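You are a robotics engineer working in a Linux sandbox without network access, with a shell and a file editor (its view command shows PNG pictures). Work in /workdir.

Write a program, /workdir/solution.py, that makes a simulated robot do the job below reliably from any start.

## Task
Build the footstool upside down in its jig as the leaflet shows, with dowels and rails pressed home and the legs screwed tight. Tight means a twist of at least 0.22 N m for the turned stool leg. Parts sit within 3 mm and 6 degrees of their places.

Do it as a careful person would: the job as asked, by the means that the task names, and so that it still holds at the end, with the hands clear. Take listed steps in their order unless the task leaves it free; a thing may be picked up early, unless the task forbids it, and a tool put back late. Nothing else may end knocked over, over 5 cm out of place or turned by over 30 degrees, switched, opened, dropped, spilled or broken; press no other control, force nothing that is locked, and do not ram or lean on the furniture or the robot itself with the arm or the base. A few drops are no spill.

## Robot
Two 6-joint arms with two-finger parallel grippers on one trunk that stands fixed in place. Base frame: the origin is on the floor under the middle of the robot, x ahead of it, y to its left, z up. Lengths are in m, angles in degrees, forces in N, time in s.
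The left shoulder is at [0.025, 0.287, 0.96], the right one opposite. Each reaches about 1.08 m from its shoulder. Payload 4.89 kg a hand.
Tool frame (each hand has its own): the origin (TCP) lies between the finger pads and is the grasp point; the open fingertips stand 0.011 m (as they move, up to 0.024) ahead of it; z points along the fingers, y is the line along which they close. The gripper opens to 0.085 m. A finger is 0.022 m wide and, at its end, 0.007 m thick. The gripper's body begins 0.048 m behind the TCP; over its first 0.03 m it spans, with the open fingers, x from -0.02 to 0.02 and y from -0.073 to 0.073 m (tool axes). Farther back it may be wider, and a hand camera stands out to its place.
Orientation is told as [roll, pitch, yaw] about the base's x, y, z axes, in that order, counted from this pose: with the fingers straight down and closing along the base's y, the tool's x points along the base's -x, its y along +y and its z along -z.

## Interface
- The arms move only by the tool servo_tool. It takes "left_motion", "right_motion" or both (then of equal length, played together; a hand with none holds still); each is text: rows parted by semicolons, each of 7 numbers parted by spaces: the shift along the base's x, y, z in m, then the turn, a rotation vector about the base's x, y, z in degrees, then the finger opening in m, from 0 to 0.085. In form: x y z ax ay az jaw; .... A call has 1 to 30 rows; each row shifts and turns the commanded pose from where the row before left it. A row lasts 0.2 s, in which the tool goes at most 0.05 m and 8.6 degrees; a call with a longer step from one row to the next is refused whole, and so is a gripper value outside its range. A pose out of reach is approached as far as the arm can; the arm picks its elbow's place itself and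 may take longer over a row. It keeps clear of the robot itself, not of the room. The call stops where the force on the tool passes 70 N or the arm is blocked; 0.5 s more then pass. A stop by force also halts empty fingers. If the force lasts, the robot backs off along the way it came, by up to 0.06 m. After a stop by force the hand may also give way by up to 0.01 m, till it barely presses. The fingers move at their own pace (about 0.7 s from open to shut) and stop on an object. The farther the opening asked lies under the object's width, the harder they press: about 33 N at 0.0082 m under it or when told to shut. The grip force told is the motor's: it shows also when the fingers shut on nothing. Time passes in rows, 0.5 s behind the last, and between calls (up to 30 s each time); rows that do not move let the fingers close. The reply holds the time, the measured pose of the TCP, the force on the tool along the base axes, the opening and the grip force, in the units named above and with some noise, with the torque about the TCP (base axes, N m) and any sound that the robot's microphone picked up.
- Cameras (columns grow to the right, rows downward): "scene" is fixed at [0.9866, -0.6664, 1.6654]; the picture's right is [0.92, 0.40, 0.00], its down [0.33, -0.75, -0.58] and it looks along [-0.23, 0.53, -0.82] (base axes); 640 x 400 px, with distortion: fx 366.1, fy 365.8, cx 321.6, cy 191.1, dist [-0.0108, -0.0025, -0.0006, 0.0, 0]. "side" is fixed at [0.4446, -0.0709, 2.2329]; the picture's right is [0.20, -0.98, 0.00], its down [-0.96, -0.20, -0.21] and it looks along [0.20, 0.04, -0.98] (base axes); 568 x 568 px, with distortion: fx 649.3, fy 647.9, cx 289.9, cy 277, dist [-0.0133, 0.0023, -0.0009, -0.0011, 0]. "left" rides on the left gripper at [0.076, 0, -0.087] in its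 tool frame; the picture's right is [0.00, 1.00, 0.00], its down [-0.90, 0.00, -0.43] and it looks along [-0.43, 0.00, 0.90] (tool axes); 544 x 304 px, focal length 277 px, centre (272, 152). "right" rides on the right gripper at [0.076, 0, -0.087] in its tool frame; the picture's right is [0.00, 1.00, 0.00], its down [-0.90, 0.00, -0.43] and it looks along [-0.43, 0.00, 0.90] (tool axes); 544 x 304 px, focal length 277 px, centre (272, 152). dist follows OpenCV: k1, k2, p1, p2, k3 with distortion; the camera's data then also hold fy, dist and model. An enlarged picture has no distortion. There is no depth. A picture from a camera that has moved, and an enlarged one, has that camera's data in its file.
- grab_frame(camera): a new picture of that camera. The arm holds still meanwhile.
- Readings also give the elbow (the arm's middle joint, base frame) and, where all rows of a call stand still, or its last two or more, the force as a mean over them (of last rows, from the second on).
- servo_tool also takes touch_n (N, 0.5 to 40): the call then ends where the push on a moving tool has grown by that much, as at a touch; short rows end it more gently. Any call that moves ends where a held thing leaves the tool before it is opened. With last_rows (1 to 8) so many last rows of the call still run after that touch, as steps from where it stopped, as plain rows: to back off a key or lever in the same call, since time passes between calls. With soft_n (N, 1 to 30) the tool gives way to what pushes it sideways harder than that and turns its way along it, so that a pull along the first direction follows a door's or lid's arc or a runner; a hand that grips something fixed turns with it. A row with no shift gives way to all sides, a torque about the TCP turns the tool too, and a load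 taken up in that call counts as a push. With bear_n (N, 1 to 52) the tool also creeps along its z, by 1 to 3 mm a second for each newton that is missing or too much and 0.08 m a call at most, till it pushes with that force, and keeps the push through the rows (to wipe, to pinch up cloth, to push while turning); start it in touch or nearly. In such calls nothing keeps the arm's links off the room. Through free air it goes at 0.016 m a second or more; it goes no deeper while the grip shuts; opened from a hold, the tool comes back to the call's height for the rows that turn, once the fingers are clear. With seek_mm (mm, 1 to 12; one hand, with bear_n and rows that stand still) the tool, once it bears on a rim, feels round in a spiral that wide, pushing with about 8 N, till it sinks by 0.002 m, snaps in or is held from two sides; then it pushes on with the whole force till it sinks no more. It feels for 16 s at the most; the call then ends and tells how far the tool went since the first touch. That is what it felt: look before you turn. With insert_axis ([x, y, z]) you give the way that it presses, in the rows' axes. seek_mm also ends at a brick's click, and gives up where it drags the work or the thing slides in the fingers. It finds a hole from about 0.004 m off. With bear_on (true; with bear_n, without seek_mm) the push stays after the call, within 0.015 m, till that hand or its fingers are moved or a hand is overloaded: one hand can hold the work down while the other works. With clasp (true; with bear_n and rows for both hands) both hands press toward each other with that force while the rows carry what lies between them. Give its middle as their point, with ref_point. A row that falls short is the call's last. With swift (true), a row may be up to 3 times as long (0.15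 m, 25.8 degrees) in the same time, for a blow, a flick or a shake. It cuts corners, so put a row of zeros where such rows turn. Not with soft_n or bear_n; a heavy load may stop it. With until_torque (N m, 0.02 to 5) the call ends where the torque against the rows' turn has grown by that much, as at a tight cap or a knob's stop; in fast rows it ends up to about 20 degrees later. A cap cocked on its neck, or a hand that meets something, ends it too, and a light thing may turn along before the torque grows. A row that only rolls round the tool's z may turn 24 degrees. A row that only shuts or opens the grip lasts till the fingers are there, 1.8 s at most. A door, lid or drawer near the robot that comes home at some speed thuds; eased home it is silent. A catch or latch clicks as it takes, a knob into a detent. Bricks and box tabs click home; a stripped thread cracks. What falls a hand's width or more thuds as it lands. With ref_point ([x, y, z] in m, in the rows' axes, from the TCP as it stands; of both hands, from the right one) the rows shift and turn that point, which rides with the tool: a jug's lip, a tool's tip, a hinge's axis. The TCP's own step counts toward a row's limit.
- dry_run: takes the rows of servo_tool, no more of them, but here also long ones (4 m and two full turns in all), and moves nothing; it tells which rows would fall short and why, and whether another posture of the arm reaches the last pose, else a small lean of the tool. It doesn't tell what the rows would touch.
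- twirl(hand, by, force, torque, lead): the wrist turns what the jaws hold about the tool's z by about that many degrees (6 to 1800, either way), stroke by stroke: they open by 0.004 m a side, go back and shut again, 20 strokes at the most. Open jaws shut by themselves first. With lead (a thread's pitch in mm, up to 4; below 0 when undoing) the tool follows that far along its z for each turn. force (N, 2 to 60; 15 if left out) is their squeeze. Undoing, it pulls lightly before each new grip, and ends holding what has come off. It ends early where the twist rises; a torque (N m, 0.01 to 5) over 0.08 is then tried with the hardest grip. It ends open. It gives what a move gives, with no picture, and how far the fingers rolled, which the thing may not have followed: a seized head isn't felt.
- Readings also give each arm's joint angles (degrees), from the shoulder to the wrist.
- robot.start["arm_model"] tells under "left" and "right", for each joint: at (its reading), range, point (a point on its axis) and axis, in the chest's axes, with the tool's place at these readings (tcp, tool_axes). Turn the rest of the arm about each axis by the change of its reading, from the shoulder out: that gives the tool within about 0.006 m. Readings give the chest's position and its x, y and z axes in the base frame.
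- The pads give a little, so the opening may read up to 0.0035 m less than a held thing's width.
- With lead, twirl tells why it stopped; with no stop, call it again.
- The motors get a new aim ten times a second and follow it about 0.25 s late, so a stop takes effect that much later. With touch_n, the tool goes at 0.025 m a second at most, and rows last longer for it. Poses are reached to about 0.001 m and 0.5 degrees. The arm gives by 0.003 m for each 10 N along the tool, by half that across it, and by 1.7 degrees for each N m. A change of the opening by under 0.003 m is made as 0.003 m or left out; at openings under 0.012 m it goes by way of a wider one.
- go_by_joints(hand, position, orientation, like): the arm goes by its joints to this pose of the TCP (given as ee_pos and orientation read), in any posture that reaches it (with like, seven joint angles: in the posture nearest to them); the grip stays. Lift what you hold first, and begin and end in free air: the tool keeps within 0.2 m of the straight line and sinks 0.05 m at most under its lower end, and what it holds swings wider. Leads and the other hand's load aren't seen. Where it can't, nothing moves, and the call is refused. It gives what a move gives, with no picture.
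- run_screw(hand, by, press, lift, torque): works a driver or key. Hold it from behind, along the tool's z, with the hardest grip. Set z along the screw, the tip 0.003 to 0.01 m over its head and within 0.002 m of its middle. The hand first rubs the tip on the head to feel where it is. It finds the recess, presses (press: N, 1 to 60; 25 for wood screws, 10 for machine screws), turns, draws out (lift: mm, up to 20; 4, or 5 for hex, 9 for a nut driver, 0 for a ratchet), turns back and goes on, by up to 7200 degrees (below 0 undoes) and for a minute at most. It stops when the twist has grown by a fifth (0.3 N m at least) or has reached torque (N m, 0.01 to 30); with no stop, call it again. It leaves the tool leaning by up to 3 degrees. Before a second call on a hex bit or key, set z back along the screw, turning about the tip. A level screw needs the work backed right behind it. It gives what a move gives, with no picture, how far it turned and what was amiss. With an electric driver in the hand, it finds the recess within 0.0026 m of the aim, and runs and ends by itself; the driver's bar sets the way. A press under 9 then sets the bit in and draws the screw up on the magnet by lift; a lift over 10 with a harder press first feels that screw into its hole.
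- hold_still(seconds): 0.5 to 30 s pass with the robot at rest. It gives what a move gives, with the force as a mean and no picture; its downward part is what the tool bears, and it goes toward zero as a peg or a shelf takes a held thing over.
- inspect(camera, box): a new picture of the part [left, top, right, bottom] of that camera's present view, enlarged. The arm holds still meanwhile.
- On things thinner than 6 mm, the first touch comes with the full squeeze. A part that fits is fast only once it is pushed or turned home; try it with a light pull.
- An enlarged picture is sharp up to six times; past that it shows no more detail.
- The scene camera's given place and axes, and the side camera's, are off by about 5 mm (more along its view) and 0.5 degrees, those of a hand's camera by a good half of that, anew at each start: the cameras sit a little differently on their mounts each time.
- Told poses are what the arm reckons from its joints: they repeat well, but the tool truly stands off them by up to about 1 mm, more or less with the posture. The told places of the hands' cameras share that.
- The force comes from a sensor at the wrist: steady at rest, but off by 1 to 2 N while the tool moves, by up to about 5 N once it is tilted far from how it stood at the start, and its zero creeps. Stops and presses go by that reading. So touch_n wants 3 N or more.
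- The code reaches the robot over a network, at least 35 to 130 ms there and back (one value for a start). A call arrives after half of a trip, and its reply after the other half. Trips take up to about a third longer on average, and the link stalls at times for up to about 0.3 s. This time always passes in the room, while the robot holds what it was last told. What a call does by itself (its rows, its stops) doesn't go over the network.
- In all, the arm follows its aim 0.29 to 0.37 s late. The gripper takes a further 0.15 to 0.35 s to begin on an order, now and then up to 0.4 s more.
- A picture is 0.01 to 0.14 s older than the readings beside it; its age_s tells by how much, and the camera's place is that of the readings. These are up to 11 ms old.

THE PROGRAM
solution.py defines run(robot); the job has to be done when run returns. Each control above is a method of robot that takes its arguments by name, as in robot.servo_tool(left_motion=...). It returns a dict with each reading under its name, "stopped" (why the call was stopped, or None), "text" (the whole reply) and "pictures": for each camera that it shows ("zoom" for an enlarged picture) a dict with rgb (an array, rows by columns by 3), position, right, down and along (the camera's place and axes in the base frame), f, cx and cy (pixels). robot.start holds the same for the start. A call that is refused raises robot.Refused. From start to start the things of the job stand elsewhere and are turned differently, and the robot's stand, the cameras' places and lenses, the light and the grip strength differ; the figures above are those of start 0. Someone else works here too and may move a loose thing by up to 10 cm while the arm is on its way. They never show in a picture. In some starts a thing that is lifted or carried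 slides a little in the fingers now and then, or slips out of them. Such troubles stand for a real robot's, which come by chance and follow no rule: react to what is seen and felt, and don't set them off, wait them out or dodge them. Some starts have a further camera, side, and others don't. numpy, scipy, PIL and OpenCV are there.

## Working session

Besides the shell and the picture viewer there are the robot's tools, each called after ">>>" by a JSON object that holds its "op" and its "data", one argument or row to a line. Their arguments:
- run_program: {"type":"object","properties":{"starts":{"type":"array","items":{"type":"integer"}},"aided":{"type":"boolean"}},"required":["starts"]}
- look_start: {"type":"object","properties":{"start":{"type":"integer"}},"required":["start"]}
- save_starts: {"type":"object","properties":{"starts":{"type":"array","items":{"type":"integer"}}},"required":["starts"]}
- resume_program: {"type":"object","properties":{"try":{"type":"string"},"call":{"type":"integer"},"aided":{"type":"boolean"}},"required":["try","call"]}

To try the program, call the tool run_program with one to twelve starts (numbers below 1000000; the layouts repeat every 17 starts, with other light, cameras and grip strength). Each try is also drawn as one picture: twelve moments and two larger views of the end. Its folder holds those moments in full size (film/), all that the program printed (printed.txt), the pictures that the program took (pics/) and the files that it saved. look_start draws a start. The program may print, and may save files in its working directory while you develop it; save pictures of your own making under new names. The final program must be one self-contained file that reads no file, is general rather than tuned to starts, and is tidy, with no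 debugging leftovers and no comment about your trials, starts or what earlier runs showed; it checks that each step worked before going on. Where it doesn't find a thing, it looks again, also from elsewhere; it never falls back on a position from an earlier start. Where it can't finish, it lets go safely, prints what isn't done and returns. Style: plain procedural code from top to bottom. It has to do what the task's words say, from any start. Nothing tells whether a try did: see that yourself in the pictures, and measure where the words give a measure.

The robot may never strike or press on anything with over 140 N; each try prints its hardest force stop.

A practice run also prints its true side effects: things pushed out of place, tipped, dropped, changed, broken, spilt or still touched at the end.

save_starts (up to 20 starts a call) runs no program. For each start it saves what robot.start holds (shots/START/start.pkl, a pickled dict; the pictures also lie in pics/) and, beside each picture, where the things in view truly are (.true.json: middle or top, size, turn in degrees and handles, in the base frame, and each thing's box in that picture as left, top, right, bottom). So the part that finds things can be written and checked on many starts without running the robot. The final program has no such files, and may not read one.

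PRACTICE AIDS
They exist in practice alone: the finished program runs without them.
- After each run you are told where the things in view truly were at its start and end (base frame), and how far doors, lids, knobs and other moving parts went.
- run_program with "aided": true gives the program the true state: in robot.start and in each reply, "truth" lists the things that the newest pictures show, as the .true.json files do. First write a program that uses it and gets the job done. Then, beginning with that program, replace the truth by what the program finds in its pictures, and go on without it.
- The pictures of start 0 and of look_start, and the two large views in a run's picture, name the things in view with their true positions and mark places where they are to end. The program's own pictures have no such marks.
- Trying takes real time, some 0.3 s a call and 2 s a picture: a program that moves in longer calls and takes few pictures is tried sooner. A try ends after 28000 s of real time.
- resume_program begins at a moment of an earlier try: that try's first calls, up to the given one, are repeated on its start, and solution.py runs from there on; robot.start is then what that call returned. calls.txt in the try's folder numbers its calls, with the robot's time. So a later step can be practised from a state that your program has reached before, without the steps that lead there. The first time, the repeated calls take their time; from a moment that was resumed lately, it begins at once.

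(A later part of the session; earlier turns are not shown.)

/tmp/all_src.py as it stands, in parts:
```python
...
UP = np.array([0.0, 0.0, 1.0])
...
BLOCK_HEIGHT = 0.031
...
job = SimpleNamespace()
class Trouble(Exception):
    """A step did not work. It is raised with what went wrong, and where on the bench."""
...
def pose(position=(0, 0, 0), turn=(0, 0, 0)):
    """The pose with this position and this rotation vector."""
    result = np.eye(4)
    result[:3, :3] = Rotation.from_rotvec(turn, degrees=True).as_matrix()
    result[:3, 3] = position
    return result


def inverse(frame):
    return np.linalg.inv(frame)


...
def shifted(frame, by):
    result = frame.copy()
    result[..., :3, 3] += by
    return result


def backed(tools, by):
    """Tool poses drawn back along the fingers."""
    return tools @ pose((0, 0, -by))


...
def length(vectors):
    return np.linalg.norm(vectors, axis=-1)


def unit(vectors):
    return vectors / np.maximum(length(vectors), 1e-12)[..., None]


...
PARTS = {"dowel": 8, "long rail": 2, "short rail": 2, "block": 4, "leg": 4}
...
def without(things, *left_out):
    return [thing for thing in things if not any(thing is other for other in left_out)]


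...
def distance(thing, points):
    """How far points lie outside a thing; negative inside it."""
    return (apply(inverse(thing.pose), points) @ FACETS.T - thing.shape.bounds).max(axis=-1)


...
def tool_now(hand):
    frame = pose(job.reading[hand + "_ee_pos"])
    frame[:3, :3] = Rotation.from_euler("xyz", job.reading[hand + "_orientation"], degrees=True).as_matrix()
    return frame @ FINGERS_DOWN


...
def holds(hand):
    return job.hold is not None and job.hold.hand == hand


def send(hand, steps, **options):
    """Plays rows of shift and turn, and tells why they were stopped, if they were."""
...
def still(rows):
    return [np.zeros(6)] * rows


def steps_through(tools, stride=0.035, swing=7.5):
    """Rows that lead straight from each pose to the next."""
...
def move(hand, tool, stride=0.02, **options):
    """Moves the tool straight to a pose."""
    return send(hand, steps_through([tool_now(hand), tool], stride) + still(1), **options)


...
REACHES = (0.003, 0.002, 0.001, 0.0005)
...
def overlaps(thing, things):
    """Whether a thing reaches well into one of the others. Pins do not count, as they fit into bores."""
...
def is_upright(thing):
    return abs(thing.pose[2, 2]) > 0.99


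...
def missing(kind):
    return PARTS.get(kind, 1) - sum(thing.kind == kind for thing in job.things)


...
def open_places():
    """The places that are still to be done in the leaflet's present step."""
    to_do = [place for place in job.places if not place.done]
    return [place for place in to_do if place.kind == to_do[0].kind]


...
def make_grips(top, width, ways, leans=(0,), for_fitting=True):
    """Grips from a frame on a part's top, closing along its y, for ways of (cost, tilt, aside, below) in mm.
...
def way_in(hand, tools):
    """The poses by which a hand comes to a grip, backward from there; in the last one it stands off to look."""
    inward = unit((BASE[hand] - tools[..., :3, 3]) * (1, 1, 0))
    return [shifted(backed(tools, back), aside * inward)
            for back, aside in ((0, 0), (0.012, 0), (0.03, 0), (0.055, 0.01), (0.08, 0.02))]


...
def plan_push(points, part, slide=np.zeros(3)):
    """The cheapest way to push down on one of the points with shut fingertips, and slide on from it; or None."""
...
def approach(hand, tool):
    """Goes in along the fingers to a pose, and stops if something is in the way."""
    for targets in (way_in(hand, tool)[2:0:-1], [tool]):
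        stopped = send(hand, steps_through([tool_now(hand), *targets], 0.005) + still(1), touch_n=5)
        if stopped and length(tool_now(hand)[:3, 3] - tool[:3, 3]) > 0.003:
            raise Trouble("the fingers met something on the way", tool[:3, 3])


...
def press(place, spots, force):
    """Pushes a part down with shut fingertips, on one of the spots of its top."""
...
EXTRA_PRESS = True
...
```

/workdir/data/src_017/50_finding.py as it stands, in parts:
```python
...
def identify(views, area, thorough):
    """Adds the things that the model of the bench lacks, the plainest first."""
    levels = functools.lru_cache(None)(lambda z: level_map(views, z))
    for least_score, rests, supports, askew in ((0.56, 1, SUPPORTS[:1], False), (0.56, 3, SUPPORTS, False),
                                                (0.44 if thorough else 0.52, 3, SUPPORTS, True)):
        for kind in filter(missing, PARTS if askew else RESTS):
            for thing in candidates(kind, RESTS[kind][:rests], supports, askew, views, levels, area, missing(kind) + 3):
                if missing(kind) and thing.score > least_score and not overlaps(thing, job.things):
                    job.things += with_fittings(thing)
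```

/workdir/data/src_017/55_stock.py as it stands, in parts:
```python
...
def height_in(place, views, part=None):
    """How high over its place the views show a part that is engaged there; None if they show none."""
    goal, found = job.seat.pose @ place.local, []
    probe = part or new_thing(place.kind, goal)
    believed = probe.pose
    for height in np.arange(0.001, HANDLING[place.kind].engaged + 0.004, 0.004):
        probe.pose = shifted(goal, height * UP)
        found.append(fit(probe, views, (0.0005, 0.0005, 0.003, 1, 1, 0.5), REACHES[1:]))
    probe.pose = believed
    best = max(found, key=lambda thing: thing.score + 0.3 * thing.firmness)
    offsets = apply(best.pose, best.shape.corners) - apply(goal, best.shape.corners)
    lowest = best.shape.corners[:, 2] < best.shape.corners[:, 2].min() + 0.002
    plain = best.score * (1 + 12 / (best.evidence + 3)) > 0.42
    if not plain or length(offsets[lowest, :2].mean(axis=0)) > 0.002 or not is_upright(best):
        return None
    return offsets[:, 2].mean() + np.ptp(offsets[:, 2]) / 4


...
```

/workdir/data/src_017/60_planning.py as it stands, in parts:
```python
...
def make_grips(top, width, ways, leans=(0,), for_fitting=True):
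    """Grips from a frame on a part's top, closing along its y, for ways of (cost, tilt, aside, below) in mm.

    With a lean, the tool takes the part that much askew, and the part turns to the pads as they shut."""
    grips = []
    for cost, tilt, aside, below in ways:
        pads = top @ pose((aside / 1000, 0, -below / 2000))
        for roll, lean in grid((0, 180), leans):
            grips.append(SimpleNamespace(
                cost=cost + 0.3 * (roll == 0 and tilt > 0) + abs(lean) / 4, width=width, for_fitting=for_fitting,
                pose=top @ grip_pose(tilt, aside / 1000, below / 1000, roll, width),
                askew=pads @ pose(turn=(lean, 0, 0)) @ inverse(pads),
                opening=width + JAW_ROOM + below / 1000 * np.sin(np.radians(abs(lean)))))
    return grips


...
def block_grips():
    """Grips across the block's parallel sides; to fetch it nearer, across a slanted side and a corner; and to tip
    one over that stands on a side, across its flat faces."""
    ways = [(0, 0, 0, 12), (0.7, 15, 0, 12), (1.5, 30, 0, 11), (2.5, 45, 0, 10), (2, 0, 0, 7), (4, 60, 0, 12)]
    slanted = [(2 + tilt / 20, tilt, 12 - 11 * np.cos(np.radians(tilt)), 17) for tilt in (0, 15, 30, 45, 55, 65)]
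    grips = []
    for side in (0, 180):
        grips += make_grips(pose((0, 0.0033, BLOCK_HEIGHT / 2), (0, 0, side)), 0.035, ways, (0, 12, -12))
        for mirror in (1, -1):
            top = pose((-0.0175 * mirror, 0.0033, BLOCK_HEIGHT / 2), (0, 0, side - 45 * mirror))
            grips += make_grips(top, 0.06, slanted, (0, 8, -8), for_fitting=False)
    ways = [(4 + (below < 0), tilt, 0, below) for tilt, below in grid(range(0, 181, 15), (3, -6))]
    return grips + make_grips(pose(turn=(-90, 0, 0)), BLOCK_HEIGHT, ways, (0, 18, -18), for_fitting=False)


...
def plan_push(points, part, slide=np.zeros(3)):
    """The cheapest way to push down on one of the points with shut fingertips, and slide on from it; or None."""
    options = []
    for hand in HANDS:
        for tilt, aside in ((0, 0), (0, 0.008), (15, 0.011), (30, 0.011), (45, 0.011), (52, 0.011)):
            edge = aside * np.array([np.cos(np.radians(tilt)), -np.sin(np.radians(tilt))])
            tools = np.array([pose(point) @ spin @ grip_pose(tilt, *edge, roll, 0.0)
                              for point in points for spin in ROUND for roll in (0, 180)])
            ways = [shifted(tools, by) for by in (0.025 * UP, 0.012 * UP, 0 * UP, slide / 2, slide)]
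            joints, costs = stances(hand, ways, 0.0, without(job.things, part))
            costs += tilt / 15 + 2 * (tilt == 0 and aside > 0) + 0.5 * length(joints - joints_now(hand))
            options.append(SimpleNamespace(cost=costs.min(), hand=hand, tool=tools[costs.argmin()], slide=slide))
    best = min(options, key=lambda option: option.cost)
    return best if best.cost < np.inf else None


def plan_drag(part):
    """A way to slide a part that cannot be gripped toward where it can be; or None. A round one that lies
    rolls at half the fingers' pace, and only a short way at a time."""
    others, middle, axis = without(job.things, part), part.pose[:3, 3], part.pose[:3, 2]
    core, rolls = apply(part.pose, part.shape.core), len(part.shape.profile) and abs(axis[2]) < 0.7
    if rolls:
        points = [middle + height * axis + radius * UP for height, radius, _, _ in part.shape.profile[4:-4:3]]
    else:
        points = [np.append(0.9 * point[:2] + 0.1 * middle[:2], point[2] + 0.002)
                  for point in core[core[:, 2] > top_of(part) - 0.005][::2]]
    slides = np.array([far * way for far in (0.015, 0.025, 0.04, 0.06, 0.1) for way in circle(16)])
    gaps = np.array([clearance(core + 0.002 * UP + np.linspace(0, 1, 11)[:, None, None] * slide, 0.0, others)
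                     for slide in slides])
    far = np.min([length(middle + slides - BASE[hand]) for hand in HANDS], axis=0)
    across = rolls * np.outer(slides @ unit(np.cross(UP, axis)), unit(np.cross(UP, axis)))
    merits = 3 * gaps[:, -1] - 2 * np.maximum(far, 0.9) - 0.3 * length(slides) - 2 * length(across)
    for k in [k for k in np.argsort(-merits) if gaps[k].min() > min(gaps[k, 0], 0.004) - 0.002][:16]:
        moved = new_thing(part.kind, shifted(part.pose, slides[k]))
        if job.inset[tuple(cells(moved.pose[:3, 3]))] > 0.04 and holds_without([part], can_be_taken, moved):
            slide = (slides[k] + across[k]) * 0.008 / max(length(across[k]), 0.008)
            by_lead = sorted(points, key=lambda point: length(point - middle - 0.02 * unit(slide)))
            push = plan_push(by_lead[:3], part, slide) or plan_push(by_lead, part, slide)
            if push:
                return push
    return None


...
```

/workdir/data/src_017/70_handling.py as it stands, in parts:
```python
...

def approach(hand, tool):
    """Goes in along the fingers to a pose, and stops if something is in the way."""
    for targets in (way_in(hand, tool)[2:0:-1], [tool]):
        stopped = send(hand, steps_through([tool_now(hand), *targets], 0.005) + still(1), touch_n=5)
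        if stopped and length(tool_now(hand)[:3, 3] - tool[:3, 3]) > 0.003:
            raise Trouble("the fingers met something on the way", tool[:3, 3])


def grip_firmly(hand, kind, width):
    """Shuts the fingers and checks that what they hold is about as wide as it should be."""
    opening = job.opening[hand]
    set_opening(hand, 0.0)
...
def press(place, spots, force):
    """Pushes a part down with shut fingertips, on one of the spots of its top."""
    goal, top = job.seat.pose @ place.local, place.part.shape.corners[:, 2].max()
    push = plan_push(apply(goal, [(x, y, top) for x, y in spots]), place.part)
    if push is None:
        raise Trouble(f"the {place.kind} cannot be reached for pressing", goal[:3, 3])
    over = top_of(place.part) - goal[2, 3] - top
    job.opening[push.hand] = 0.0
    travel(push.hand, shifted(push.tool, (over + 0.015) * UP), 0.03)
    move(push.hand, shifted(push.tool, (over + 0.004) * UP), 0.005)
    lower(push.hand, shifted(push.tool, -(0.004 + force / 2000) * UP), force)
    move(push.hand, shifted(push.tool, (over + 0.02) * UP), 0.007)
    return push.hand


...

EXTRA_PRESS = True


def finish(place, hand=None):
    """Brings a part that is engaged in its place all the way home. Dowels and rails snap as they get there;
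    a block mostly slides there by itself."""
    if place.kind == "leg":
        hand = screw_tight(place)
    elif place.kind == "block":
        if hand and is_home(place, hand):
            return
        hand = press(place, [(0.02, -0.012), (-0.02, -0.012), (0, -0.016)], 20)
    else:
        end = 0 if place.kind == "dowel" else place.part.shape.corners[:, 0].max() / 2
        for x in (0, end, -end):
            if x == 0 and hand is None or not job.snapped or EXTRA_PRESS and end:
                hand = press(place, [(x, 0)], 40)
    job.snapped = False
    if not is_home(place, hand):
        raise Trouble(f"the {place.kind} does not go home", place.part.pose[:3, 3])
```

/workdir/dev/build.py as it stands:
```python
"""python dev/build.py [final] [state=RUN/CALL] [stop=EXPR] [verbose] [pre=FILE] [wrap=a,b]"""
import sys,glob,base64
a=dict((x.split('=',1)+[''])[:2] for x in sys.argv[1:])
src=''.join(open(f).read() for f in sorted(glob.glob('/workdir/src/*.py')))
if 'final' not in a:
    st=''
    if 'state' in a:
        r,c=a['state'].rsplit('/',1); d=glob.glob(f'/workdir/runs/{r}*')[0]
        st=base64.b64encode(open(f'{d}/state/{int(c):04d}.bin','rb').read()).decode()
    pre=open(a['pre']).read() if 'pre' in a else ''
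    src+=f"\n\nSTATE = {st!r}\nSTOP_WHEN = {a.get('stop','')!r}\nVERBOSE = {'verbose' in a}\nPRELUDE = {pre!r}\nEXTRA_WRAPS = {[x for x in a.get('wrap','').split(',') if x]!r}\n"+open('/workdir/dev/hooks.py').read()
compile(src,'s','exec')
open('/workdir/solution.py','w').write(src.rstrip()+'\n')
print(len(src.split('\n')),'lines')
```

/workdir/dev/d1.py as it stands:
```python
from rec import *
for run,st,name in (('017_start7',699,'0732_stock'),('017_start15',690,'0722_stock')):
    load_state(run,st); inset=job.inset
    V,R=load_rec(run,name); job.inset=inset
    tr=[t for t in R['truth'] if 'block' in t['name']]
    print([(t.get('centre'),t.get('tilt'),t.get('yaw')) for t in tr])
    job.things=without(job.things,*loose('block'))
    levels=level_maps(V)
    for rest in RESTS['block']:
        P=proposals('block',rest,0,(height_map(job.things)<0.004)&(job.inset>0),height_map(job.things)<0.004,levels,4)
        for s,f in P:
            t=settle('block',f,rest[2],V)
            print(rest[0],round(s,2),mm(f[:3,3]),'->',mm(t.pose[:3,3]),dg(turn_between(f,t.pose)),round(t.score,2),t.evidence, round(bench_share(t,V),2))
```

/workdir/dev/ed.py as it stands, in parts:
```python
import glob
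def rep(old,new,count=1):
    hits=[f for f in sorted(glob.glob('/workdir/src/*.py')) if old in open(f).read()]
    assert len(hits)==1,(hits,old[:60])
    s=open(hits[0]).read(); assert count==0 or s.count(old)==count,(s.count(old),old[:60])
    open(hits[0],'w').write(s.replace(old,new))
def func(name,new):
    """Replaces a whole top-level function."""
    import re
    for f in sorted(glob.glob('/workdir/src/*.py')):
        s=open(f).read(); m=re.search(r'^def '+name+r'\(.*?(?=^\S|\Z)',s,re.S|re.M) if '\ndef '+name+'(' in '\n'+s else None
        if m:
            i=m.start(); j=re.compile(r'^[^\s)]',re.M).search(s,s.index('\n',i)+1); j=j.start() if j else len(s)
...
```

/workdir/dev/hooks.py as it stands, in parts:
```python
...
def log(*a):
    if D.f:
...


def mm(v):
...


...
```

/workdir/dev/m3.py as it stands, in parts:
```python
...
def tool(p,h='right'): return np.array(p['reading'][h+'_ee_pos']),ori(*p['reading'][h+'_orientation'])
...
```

```bash
cd /workdir/dev; export OMP_NUM_THREADS=1 OPENBLAS_NUM_THREADS=1; sed -i -E "s/^(rep|func)\('[0-9]+_[a-z]+',/\1(/" e1.py; PYTHONPATH=. python e1.py && python d1.py; cd ..; python dev/t3.py "range(17)" > v/t3_new.txt; cat > dev/cmp3.py <<'E'
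import re,sys,numpy as np
def load(f):
    L=open(f).read().split('== ')[1:]; return {l.split()[0]:l for l in L}
a,b=load('/workdir/v/t3_old.txt'),load('/workdir/v/t3_new.txt')
for k in a:
    sa,sb=(np.array([float(x) for x in re.findall(r' (0\.\d\d)(?=[ /<\n])',t.split('\n')[1])]) for t in (a[k],b[k]))
    eb=[float(x) for x in re.findall(r'/(\d+\.\d)',b[k])]
    print(k,a[k].split()[1],b[k].split()[1],len(sa),len(sb),'min',sa.min(),sb.min(),'maxdiff',np.abs(sa-sb).max().round(2) if len(sa)==len(sb) else '?','maxerr',max(eb),'MISSING'*('MISSING' in b[k]))
E
python dev/cmp3.py
```

```text
[([0.863, 0.251, 0.774], 0, -46.0), ([0.863, 0.047, 0.774], 0, -135.0), ([1.072, -0.187, 0.758], 90, -65.0), ([0.72, 0.251, 0.774], 0, 44.0)]
(0, 0, 0) 0.2 (1218.0,362.0,755.4) -> (1218.0,362.0,755.4) (0.0,0.0,0.0) 0.0 0 0.0
(0, 0, 0) 0.16 (1072.5,-187.0,755.4) -> (1070.6,-187.6,756.7) (3.2,-3.8,-10.6) 0.14 897 0.09
(0, 0, 0) 0.16 (1215.0,75.5,755.4) -> (1215.9,73.8,754.7) (-0.1,-0.7,1.5) 0.21 113 0.0
(0, 0, 0) 0.14 (1197.0,386.0,755.4) -> (1197.0,386.0,755.4) (0.0,0.0,0.0) 0.0 0 0.0
(90, 0, 0) 0.34 (1071.0,-187.0,754.1) -> (1072.7,-185.9,754.3) (0.6,-0.1,1.9) 0.65 936 0.0
(90, 0, 0) 0.16 (1203.0,386.0,754.1) -> (1203.0,386.0,754.1) (0.0,0.0,0.0) 0.0 0 0.0
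(90, 0, 0) 0.14 (1189.5,377.0,754.1) -> (1189.5,377.0,754.1) (0.0,0.0,0.0) 0.0 0 0.0
(90, 0, 0) 0.13 (1096.5,384.5,754.1) -> (1096.5,384.5,754.1) (0.0,0.0,0.0) -0.1 0 0.05
(-84.9, 35.2, 35.2) 0.27 (1074.0,-184.0,759.7) -> (1071.1,-184.1,760.3) (0.6,-2.3,-5.8) 0.11 818 0.16
(-84.9, 35.2, 35.2) 0.2 (1197.0,263.0,759.7) -> (1193.9,264.8,761.7) (5.8,-3.3,12.0) 0.38 11 0.0
(-84.9, 35.2, 35.2) 0.2 (1065.0,-172.0,759.7) -> (1066.6,-171.4,757.5) (-1.0,-6.6,-5.4) -0.16 814 0.14
(-84.9, 35.2, 35.2) 0.2 (654.0,164.0,759.7) -> (657.5,165.9,762.3) (9.9,-6.0,-2.4) -1.08 88 0.18
[([0.863, 0.152, 0.773], 0, -44.0), ([0.863, -0.053, 0.774], 0, -135.0), ([1.013, -0.097, 0.758], 90, 101.0), ([0.719, 0.151, 0.774], 0, 45.0)]
(0, 0, 0) 0.21 (1159.5,356.0,755.5) -> (1159.2,356.0,755.4) (-0.3,0.2,-1.3) -0.2 105 0.2
(0, 0, 0) 0.21 (1173.0,365.0,755.5) -> (1174.0,366.2,756.0) (0.2,0.4,-1.4) -0.42 86 0.22
(0, 0, 0) 0.2 (1186.5,372.5,755.5) -> (1193.8,371.6,757.2) (2.4,-1.1,-3.7) -0.3 80 0.18
(0, 0, 0) 0.2 (1288.5,347.0,755.5) -> (1288.5,347.0,755.5) (0.0,0.0,0.0) 0.0 0 0.0
(90, 0, 0) 0.4 (1012.5,-98.5,754.2) -> (1012.8,-97.8,754.5) (0.3,-1.2,-0.2) 0.67 1279 0.0
(90, 0, 0) 0.16 (1164.0,366.5,754.2) -> (1167.7,362.4,754.4) (5.2,3.8,-2.7) -0.22 51 0.21
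(90, 0, 0) 0.16 (1179.0,378.5,754.2) -> (1182.6,372.3,752.9) (4.8,4.7,-6.9) -0.31 53 0.22
(90, 0, 0) 0.16 (1150.5,356.0,754.2) -> (1154.5,353.8,753.4) (6.5,4.6,1.0) -0.38 82 0.19
(-84.9, 35.2, 35.2) 0.27 (1011.0,-100.0,759.8) -> (1010.6,-100.0,762.0) (1.3,-5.7,-2.2) 0.33 1023 0.05
(-84.9, 35.2, 35.2) 0.2 (1147.5,350.0,759.8) -> (1150.4,349.6,761.0) (6.9,6.0,7.3) -0.26 91 0.19
(-84.9, 35.2, 35.2) 0.18 (1012.5,-116.5,759.8) -> (1014.8,-123.6,764.4) (-4.7,-6.9,5.8) -0.05 974 0.17
(-84.9, 35.2, 35.2) 0.18 (1258.5,432.5,759.8) -> (1260.2,433.5,764.6) (0.7,0.7,-2.4) -0.02 46 0.09
0 8.3s 11.3s 24 24 min 0.61 0.61 maxdiff 0.0 maxerr 2.0 
1 5.2s 5.6s 24 24 min 0.64 0.64 maxdiff 0.0 maxerr 1.4 
2 5.0s 5.4s 24 24 min 0.65 0.65 maxdiff 0.0 maxerr 1.2 
3 8.3s 11.8s 24 24 min 0.64 0.64 maxdiff 0.01 maxerr 1.4 
4 19.9s 26.3s 24 24 min 0.54 0.54 maxdiff 0.01 maxerr 1.4 
5 31.9s 41.3s 23 23 min 0.57 0.57 maxdiff 0.01 maxerr 1.2 MISSING
6 8.5s 12.8s 24 24 min 0.63 0.63 maxdiff 0.0 maxerr 2.3 
7 5.2s 5.6s 24 24 min 0.61 0.62 maxdiff 0.01 maxerr 2.9 
8 7.1s 9.2s 24 24 min 0.6 0.6 maxdiff 0.01 maxerr 1.4 
9 4.6s 5.8s 24 24 min 0.64 0.64 maxdiff 0.0 maxerr 2.2 
10 4.7s 5.3s 24 24 min 0.59 0.59 maxdiff 0.01 maxerr 1.4 
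11 7.1s 9.9s 24 24 min 0.68 0.68 maxdiff 0.0 maxerr 1.4 
12 8.9s 11.6s 24 24 min 0.58 0.58 maxdiff 0.0 maxerr 1.2 
13 5.0s 6.0s 24 24 min 0.62 0.62 maxdiff 0.0 maxerr 2.0 
14 8.5s 12.6s 24 24 min 0.57 0.57 maxdiff 0.0 maxerr 2.3 
15 20.5s 24.7s 24 24 min 0.61 0.61 maxdiff 0.01 maxerr 1.4 
16 7.6s 9.4s 24 24 min 0.57 0.57 maxdiff 0.0 maxerr 3.1 
```

```bash
cd /workdir; python - <<'E'
import re,glob
for f in sorted(glob.glob('runs/01[67]_start*/dbg.txt')):
    out=[];cur=None
    for l in open(f):
        m=re.search(r"\] set_in (long rail|short rail) \(",l)
        if m: cur=[m.group(1)[0]]; out.append(cur)
        if '=== STEP' in l: cur=None
        if cur is not None:
            if '] press ' in l: cur.append('P')
            if 'snap' in l: cur.append('*'*l.count('snap'))
            m=re.search(r"height_in -> \((\S+)\)",l)
            if m: cur.append(m.group(1))
    print(f[5:17],' | '.join(' '.join(c) for c in out))
E
grep -h "heard" runs/017_start*/dbg.txt | sed -e "s/.*\(\['.*heard[^]]*\]\).*/\1/" | sort | uniq -c
```

```text
016_start1/d l 0.7 P P 1.6 1.7 | l 1.3 P * 0.5 | s 1.4 P * -0.0 | s 1.4 P * 0.3
016_start12/ 
016_start13/ l 1.2 P * -0.4 | l 2.0 P * 0.4 | s 1.4 P P 1.3 | s 1.0 P * 0.1
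016_start17/ l 1.0 P P 1.8 | l 1.5 P * 0.5 | s 1.7 P * -0.0 | s 1.1 P * 0.2
016_start6/d l 1.1 P * -0.2 | l 1.9 P * 0.4 | s 1.4 P P 1.4
016_start9/d l 1.2 P * -0.6 | l 0.5 P * -1.0 | s 12.7 P * 0.2 | s 1.3 P * 0.6
017_start0/d l 0.9 P * P P -0.7 | l 1.8 P * P P 0.8 | s | s 1.5 P * P P 0.0 | s 1.1 P * P P -0.1
017_start10/ l 1.4 P * P P -0.8 | l 1.1 P * P P 0.6 | s 1.1 P * P P 0.2 | s 1.5 P * P P 0.0
017_start11/ l 1.3 P * P P 0.1 | l 1.5 P * P P 0.6 | s 1.1 P * P P -0.1 | s 1.2 P * P P -0.2
017_start12/ l 0.9 P * P P 1.2 | l 0.6 P * P P -0.2 | s 1.2 P * P P -0.0 | s 1.4 P * P P 0.2
017_start14/ 
017_start15/ l 0.9 P * P P -0.8 | l 1.9 P * P P -0.8 | s | s 0.9 P * P P -0.2 | s 1.6 P * P P 0.1
017_start16/ l 1.2 P * P P -0.3 | l 0.9 P * P P -0.6 | s 1.3 P * P P 0.1 | s 1.3 P * P P -0.0
017_start3/d 
017_start4/d 
017_start5/d 
017_start7/d l 0.9 P * P P 0.6 | l 0.6 P * P P -0.4 | s 2.0 P * P P -0.2 | s 0.6 P * P P -0.4
017_start8/d l 1.1 P * P P 0.3 | l 0.7 P * P P 0.5 | s 0.2 P * P P 0.0 | s 1.5 P * P P 0.1
     96 ['heard: snap']
```

```bash
cd /workdir/dev; export OMP_NUM_THREADS=1 OPENBLAS_NUM_THREADS=1; cat > e2.py <<'E'
from ed import *
rep('''if missing(kind) and thing.score > least_score and not overlaps(thing, job.things):''',
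'''plain = thing.score > least_score and thing.evidence > 50
                if missing(kind) and plain and not overlaps(thing, job.things):''')
rep('''(0.0005, 0.0005, 0.003, 1, 1, 0.5), REACHES[1:]))''','''(0.0005, 0.0005, 0.003, 0.15, 0.15, 0.5), REACHES[1:]))''')
rep('''    plain = best.score * (1 + 12 / (best.evidence + 3)) > 0.42
    if not plain or length(offsets[lowest, :2].mean(axis=0)) > 0.002 or not is_upright(best):''',
'''    plain = best.score * (1 + 12 / (best.evidence + 3)) > (0.36 if place.kind == "dowel" else 0.52)
    if not plain or length(offsets[lowest, :2].mean(axis=0)) > 0.003 or not is_upright(best):''')
func('approach','''def approach(hand, tool):
    """Goes in along the fingers to a pose, and stops if something is in the way. The wrist's reading is
    unsteady at a long reach, so a first touch is tried once more."""
    touches = 0
    for targets in (way_in(hand, tool)[2:0:-1], [tool]):
        while (send(hand, steps_through([tool_now(hand), *targets], 0.005) + still(1), touch_n=5 + 2 * touches)
               and length(tool_now(hand)[:3, 3] - targets[-1][:3, 3]) > 0.003):
            touches, targets = touches + 1, targets[-1:]
            if touches > 2:
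                raise Trouble("the fingers met something on the way", tool[:3, 3])
'''.replace("a first touch is tried once more","a touch counts only when it comes again"))
rep('''    move(push.hand, shifted(push.tool, (over + 0.02) * UP), 0.007)
    return push.hand''','''    lifted = shifted(push.tool, (over + 0.02) * UP)
    send(push.hand, steps_through([tool_now(push.hand), lifted, backed(lifted, 0.04)], 0.01) + still(1))
    return push.hand''')
rep('''            ways = [shifted(tools, by) for by in (0.025 * UP, 0.012 * UP, 0 * UP, slide / 2, slide)]
''','''            ways = [shifted(tools, by) for by in (0.025 * UP, 0.012 * UP, 0 * UP, slide / 2, slide)]
            ways += [backed(ways[0], by) for by in (0.02, 0.04)]
''')
rep('''EXTRA_PRESS = True


''','')
rep('''        end = 0 if place.kind == "dowel" else place.part.shape.corners[:, 0].max() / 2
        for x in (0, end, -end):
            if x == 0 and hand is None or not job.snapped or EXTRA_PRESS and end:
                hand = press(place, [(x, 0)], 40)''','''        end = place.part.shape.corners[:, 0].max() / 2
        for x in (0, 0) if place.kind == "dowel" else (0, end, -end):
            if hand is None or not job.snapped:
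                hand = press(place, [(x, 0)], 40)''')
rep('''        grips += make_grips(pose((0, 0.0033, BLOCK_HEIGHT / 2), (0, 0, side)), 0.035, ways, (0, 12, -12))
''','''        top = pose((0, 0.0033, BLOCK_HEIGHT / 2), (0, 0, side))
        grips += make_grips(top, 0.035, ways) + make_grips(top, 0.035, ways, (12, -12), for_fitting=False)
''')
rep('''    With a lean, the tool takes the part that much askew, and the part turns to the pads as they shut."""''',
'''    With a lean, the tool takes the part that much askew, and the part turns toward the pads as they shut."""''')
rep('''            by_lead = sorted(points, key=lambda point: length(point - middle - 0.02 * unit(slide)))
            push = plan_push(by_lead[:3], part, slide) or plan_push(by_lead, part, slide)
''','''            bearings = points + np.ptp(core[:, 2]) * (not rolls) * (0.8 * unit(slide) - UP)
            safe = [points[k] for k in np.argsort(length(bearings - middle)) if distance(part, bearings[k]) < 0.001]
            push = safe and (plan_push(safe[:3], part, slide) or plan_push(safe, part, slide))
''')
rep('''A round one that lies
    rolls at half the fingers' pace, and only a short way at a time."""''','''The slanting push has to bear
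    inside its foot, or it tips over. A round one rolls at half the fingers' pace, and only a short way at a time."""''')
E
PYTHONPATH=. python e2.py; cat t10.py fake.py; cd ..; time python dev/t10.py "range(17)"
```

```text
"""The whole build on a kinematic fake robot, vision stubbed."""
import sys; sys.path.insert(0,'dev')
import lib
from lib import *
import io, contextlib, traceback
def load_model(n):
    V,D=load_views(n); find_bench(V); M=pickle.load(open(f'data/m{n}.pkl','rb')); job.mount=M[-1]
    job.things=[]
    for k,p,s in M[:-1]:
        if k in RESTS: job.things+=with_fittings(new_thing(k,p))
    job.seat=job.things[0]; job.bench_z=job.seat.pose[2,3]-0.018
    for p in loose(): steady(p)
    job.reading=D['start']; job.just_looked=True; return V,D
class Fake:
    class Refused(Exception): pass
    rows=0; calls=0; width=0; turns=0; unreach=0
    def servo_tool(self,left_motion=None,right_motion=None,**k):
        hand='left' if left_motion else 'right'; r=dict(job.reading,stopped=None,text='snap' if k.get('touch_n',0)>30 else ''); t=tool_now(hand); self.calls+=1
        for row in (left_motion or right_motion).split(';'):
            v=np.array(row.split(),float); assert length(v[:3])<0.05 and length(v[3:6])<8.6 and 0<=v[6]<=0.085,v
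            t=shifted(turned(t,v[3:6],t[:3,3]),v[:3]); self.rows+=1
            if not solve_arm(hand,t)[1]: self.unreach+=1
        r[hand+'_ee_pos']=t[:3,3].tolist(); r[hand+'_orientation']=Rotation.from_matrix((t@inverse(FINGERS_DOWN))[:3,:3]).as_euler('xyz',degrees=True).tolist()
        if not holds(hand): r[hand+'_grip_width']=max(v[6],self.width if v[6]==0 else 0)
        r[hand+'_wrist_torque']=[0,0,0.4*(v[6]==0)]
        if 'until_torque' in k:
            self.turns+=1
            if self.turns%2==0: r['stopped']='torque'
        return r
_grip=grip_firmly
def grip(hand,kind,width): job.robot.width=width; _grip(hand,kind,width); job.robot.width=0
lib.grip_firmly=grip
lib.look=lambda hand,*a: None
lib.fit=lambda part,*a,**k: part
lib.has_changed=lambda *a: False
lib.follow_seat=lambda v: None
lib.stool_views=lambda *a: []
lib.find_in_hand=lambda v: None
lib.height_in=lambda *a: 0.001
def _stock(views,area,thorough):
    if missing('block') and job.hid and not any(distance(l,job.hid[0][:3,3]+0.02*UP)<0.01 for l in loose('leg')): job.things.append(new_thing('block',job.hid.pop()))
lib.take_stock=_stock
_drag=drag
def drag_(push):
    part=min(loose(),key=lambda p:distance(p,push.tool[:3,3]+push.tool[:3,2]*0.024)); _drag(push); part.pose=shifted(part.pose,push.slide); print('drag')
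lib.drag=drag_
_pw=post_watcher
def pw(*a):
    r=_pw(*a); job.unwatched+=not r; return r
lib.post_watcher=pw
def report(n):
    V,D=load_model(n); job.robot=Fake(); job.hid=[]; job.unwatched=0; t=time.time()
    if missing('block'):
        b=max((t for t in truth(D) if t['name']=='bored corner block'),key=lambda t:min(length(p.pose[:3,3]-t['centre']) for p in loose('block')))
        job.hid=[pose(b['centre'],(0,0,b['yaw']))]
    o=io.StringIO()
    with contextlib.redirect_stdout(o):
        try: build(); clear_hands(); print(park('left'),park('right'))
        except Exception: print(traceback.format_exc())
    return f"== {n} {time.time()-t:.0f}s calls {job.robot.calls} rows {job.robot.rows} unreach {job.robot.unreach} unwatched {job.unwatched} left {sum(not p.done for p in job.places)} "+o.getvalue()[-900:].replace('\n',' | ')
if __name__=='__main__':
    import multiprocessing as mp
    cv2.setNumThreads(1)
    with mp.Pool(2) as p:
        for r in p.imap(report,eval(sys.argv[1])): print(r,flush=True)
from rec import *
class Fake:
    class Refused(Exception): pass
    rows=0
    def servo_tool(self,left_motion=None,right_motion=None,**k):
        hand='left' if left_motion else 'right'; r=dict(job.reading,stopped=None,text=''); t=tool_now(hand)
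        for row in (left_motion or right_motion).split(';'):
            v=np.array(row.split(),float); t=shifted(turned(t,v[3:6],t[:3,3]),v[:3]); self.rows+=1
        r[hand+'_ee_pos']=t[:3,3].tolist(); r[hand+'_orientation']=Rotation.from_matrix((t@inverse(FINGERS_DOWN))[:3,:3]).as_euler('xyz',degrees=True).tolist()
        if not holds(hand): r[hand+'_grip_width']=v[6]
        return r
job.robot=Fake()
== 0 25s calls 432 rows 4583 unreach 24 unwatched 0 left 0 True True | 
== 1 29s calls 448 rows 4698 unreach 20 unwatched 0 left 0 True True | 
== 2 27s calls 442 rows 4824 unreach 10 unwatched 0 left 0 True True | 
== 3 33s calls 472 rows 5090 unreach 10 unwatched 0 left 0 True True | 
== 4 26s calls 453 rows 4895 unreach 0 unwatched 0 left 0 True True | 
== 5 25s calls 454 rows 4747 unreach 10 unwatched 0 left 0 True True | 
== 6 23s calls 453 rows 4857 unreach 20 unwatched 0 left 0 True True | 
== 7 74s calls 508 rows 5471 unreach 10 unwatched 0 left 0 drag | True True | 
== 8 24s calls 458 rows 4862 unreach 10 unwatched 0 left 0 True True | 
== 9 27s calls 445 rows 4736 unreach 14 unwatched 0 left 0 True True | 
== 10 26s calls 432 rows 4535 unreach 10 unwatched 0 left 0 True True | 
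== 11 26s calls 452 rows 4766 unreach 22 unwatched 0 left 0 True True | 
== 12 22s calls 446 rows 4772 unreach 10 unwatched 0 left 0 True True | 
== 13 21s calls 438 rows 4500 unreach 10 unwatched 0 left 0 True True | 
== 14 28s calls 437 rows 4611 unreach 10 unwatched 0 left 0 True True | 
== 15 34s calls 472 rows 4947 unreach 10 unwatched 0 left 0 True True | 
== 16 45s calls 456 rows 5076 unreach 0 unwatched 0 left 0 True True | 
real	4m39.970s
user	8m40.801s
sys	0m0.521s
```

```bash
cd /workdir; cat > dev/pre_stress.py <<'E'
_send, _next = send, next_step
S = SimpleNamespace(rng=np.random.default_rng(), left={"dowel": 2, "long rail": 1, "short rail": 1, "block": 2, "leg": 1},
                    p={"dowel": 0.3, "long rail": 0.45, "short rail": 0.45, "block": 0.4, "leg": 0.35}, fails=0)
def send(hand, steps, **o):
    if holds(hand) and not o and len(steps) > 10 and length(np.sum(steps, axis=0)[:3]) > 0.06:
        hold = job.hold; kind = hold.part.kind
        if S.left[kind] and S.rng.random() < S.p[kind]:
            S.left[kind] -= 1
            k = int(S.rng.integers(2, len(steps) - 1))
            _send(hand, steps[:k])
            job.hold, job.things = None, without(job.things, hold.part)
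            job.opening[hand] = hold.width + 0.012
            _send(hand, list(steps[k:k + 2]) + still(2))
            spot = (tool_now(hand) @ inverse(hold.grip))[:3, 3]
            log("TEST DROP", kind, mm(spot))
            job.opening[hand] = 0.0
            raise Trouble(f"test: {kind} let fall", spot)
    return _send(hand, steps, **o)
def next_step():
    ok = _next()
    S.fails = 0 if ok else S.fails + 1
    if S.fails >= 2:
        todo = open_places(); kind = todo[0].kind
        log("TEST STUCK", kind, len(todo)); print("STUCK on", kind, len(todo))
        for p in todo:
            p.done = True
            if kind == "block":
                job.places[[q is p for q in job.places].index(True) + 4].done = True
        PARTS[kind] -= missing(kind); S.fails = 0
        return True
    return ok
E
python dev/build.py 'stop=D.troubles>22 or D.call>1900' verbose pre=dev/pre_stress.py
```

```text
2140 lines
```

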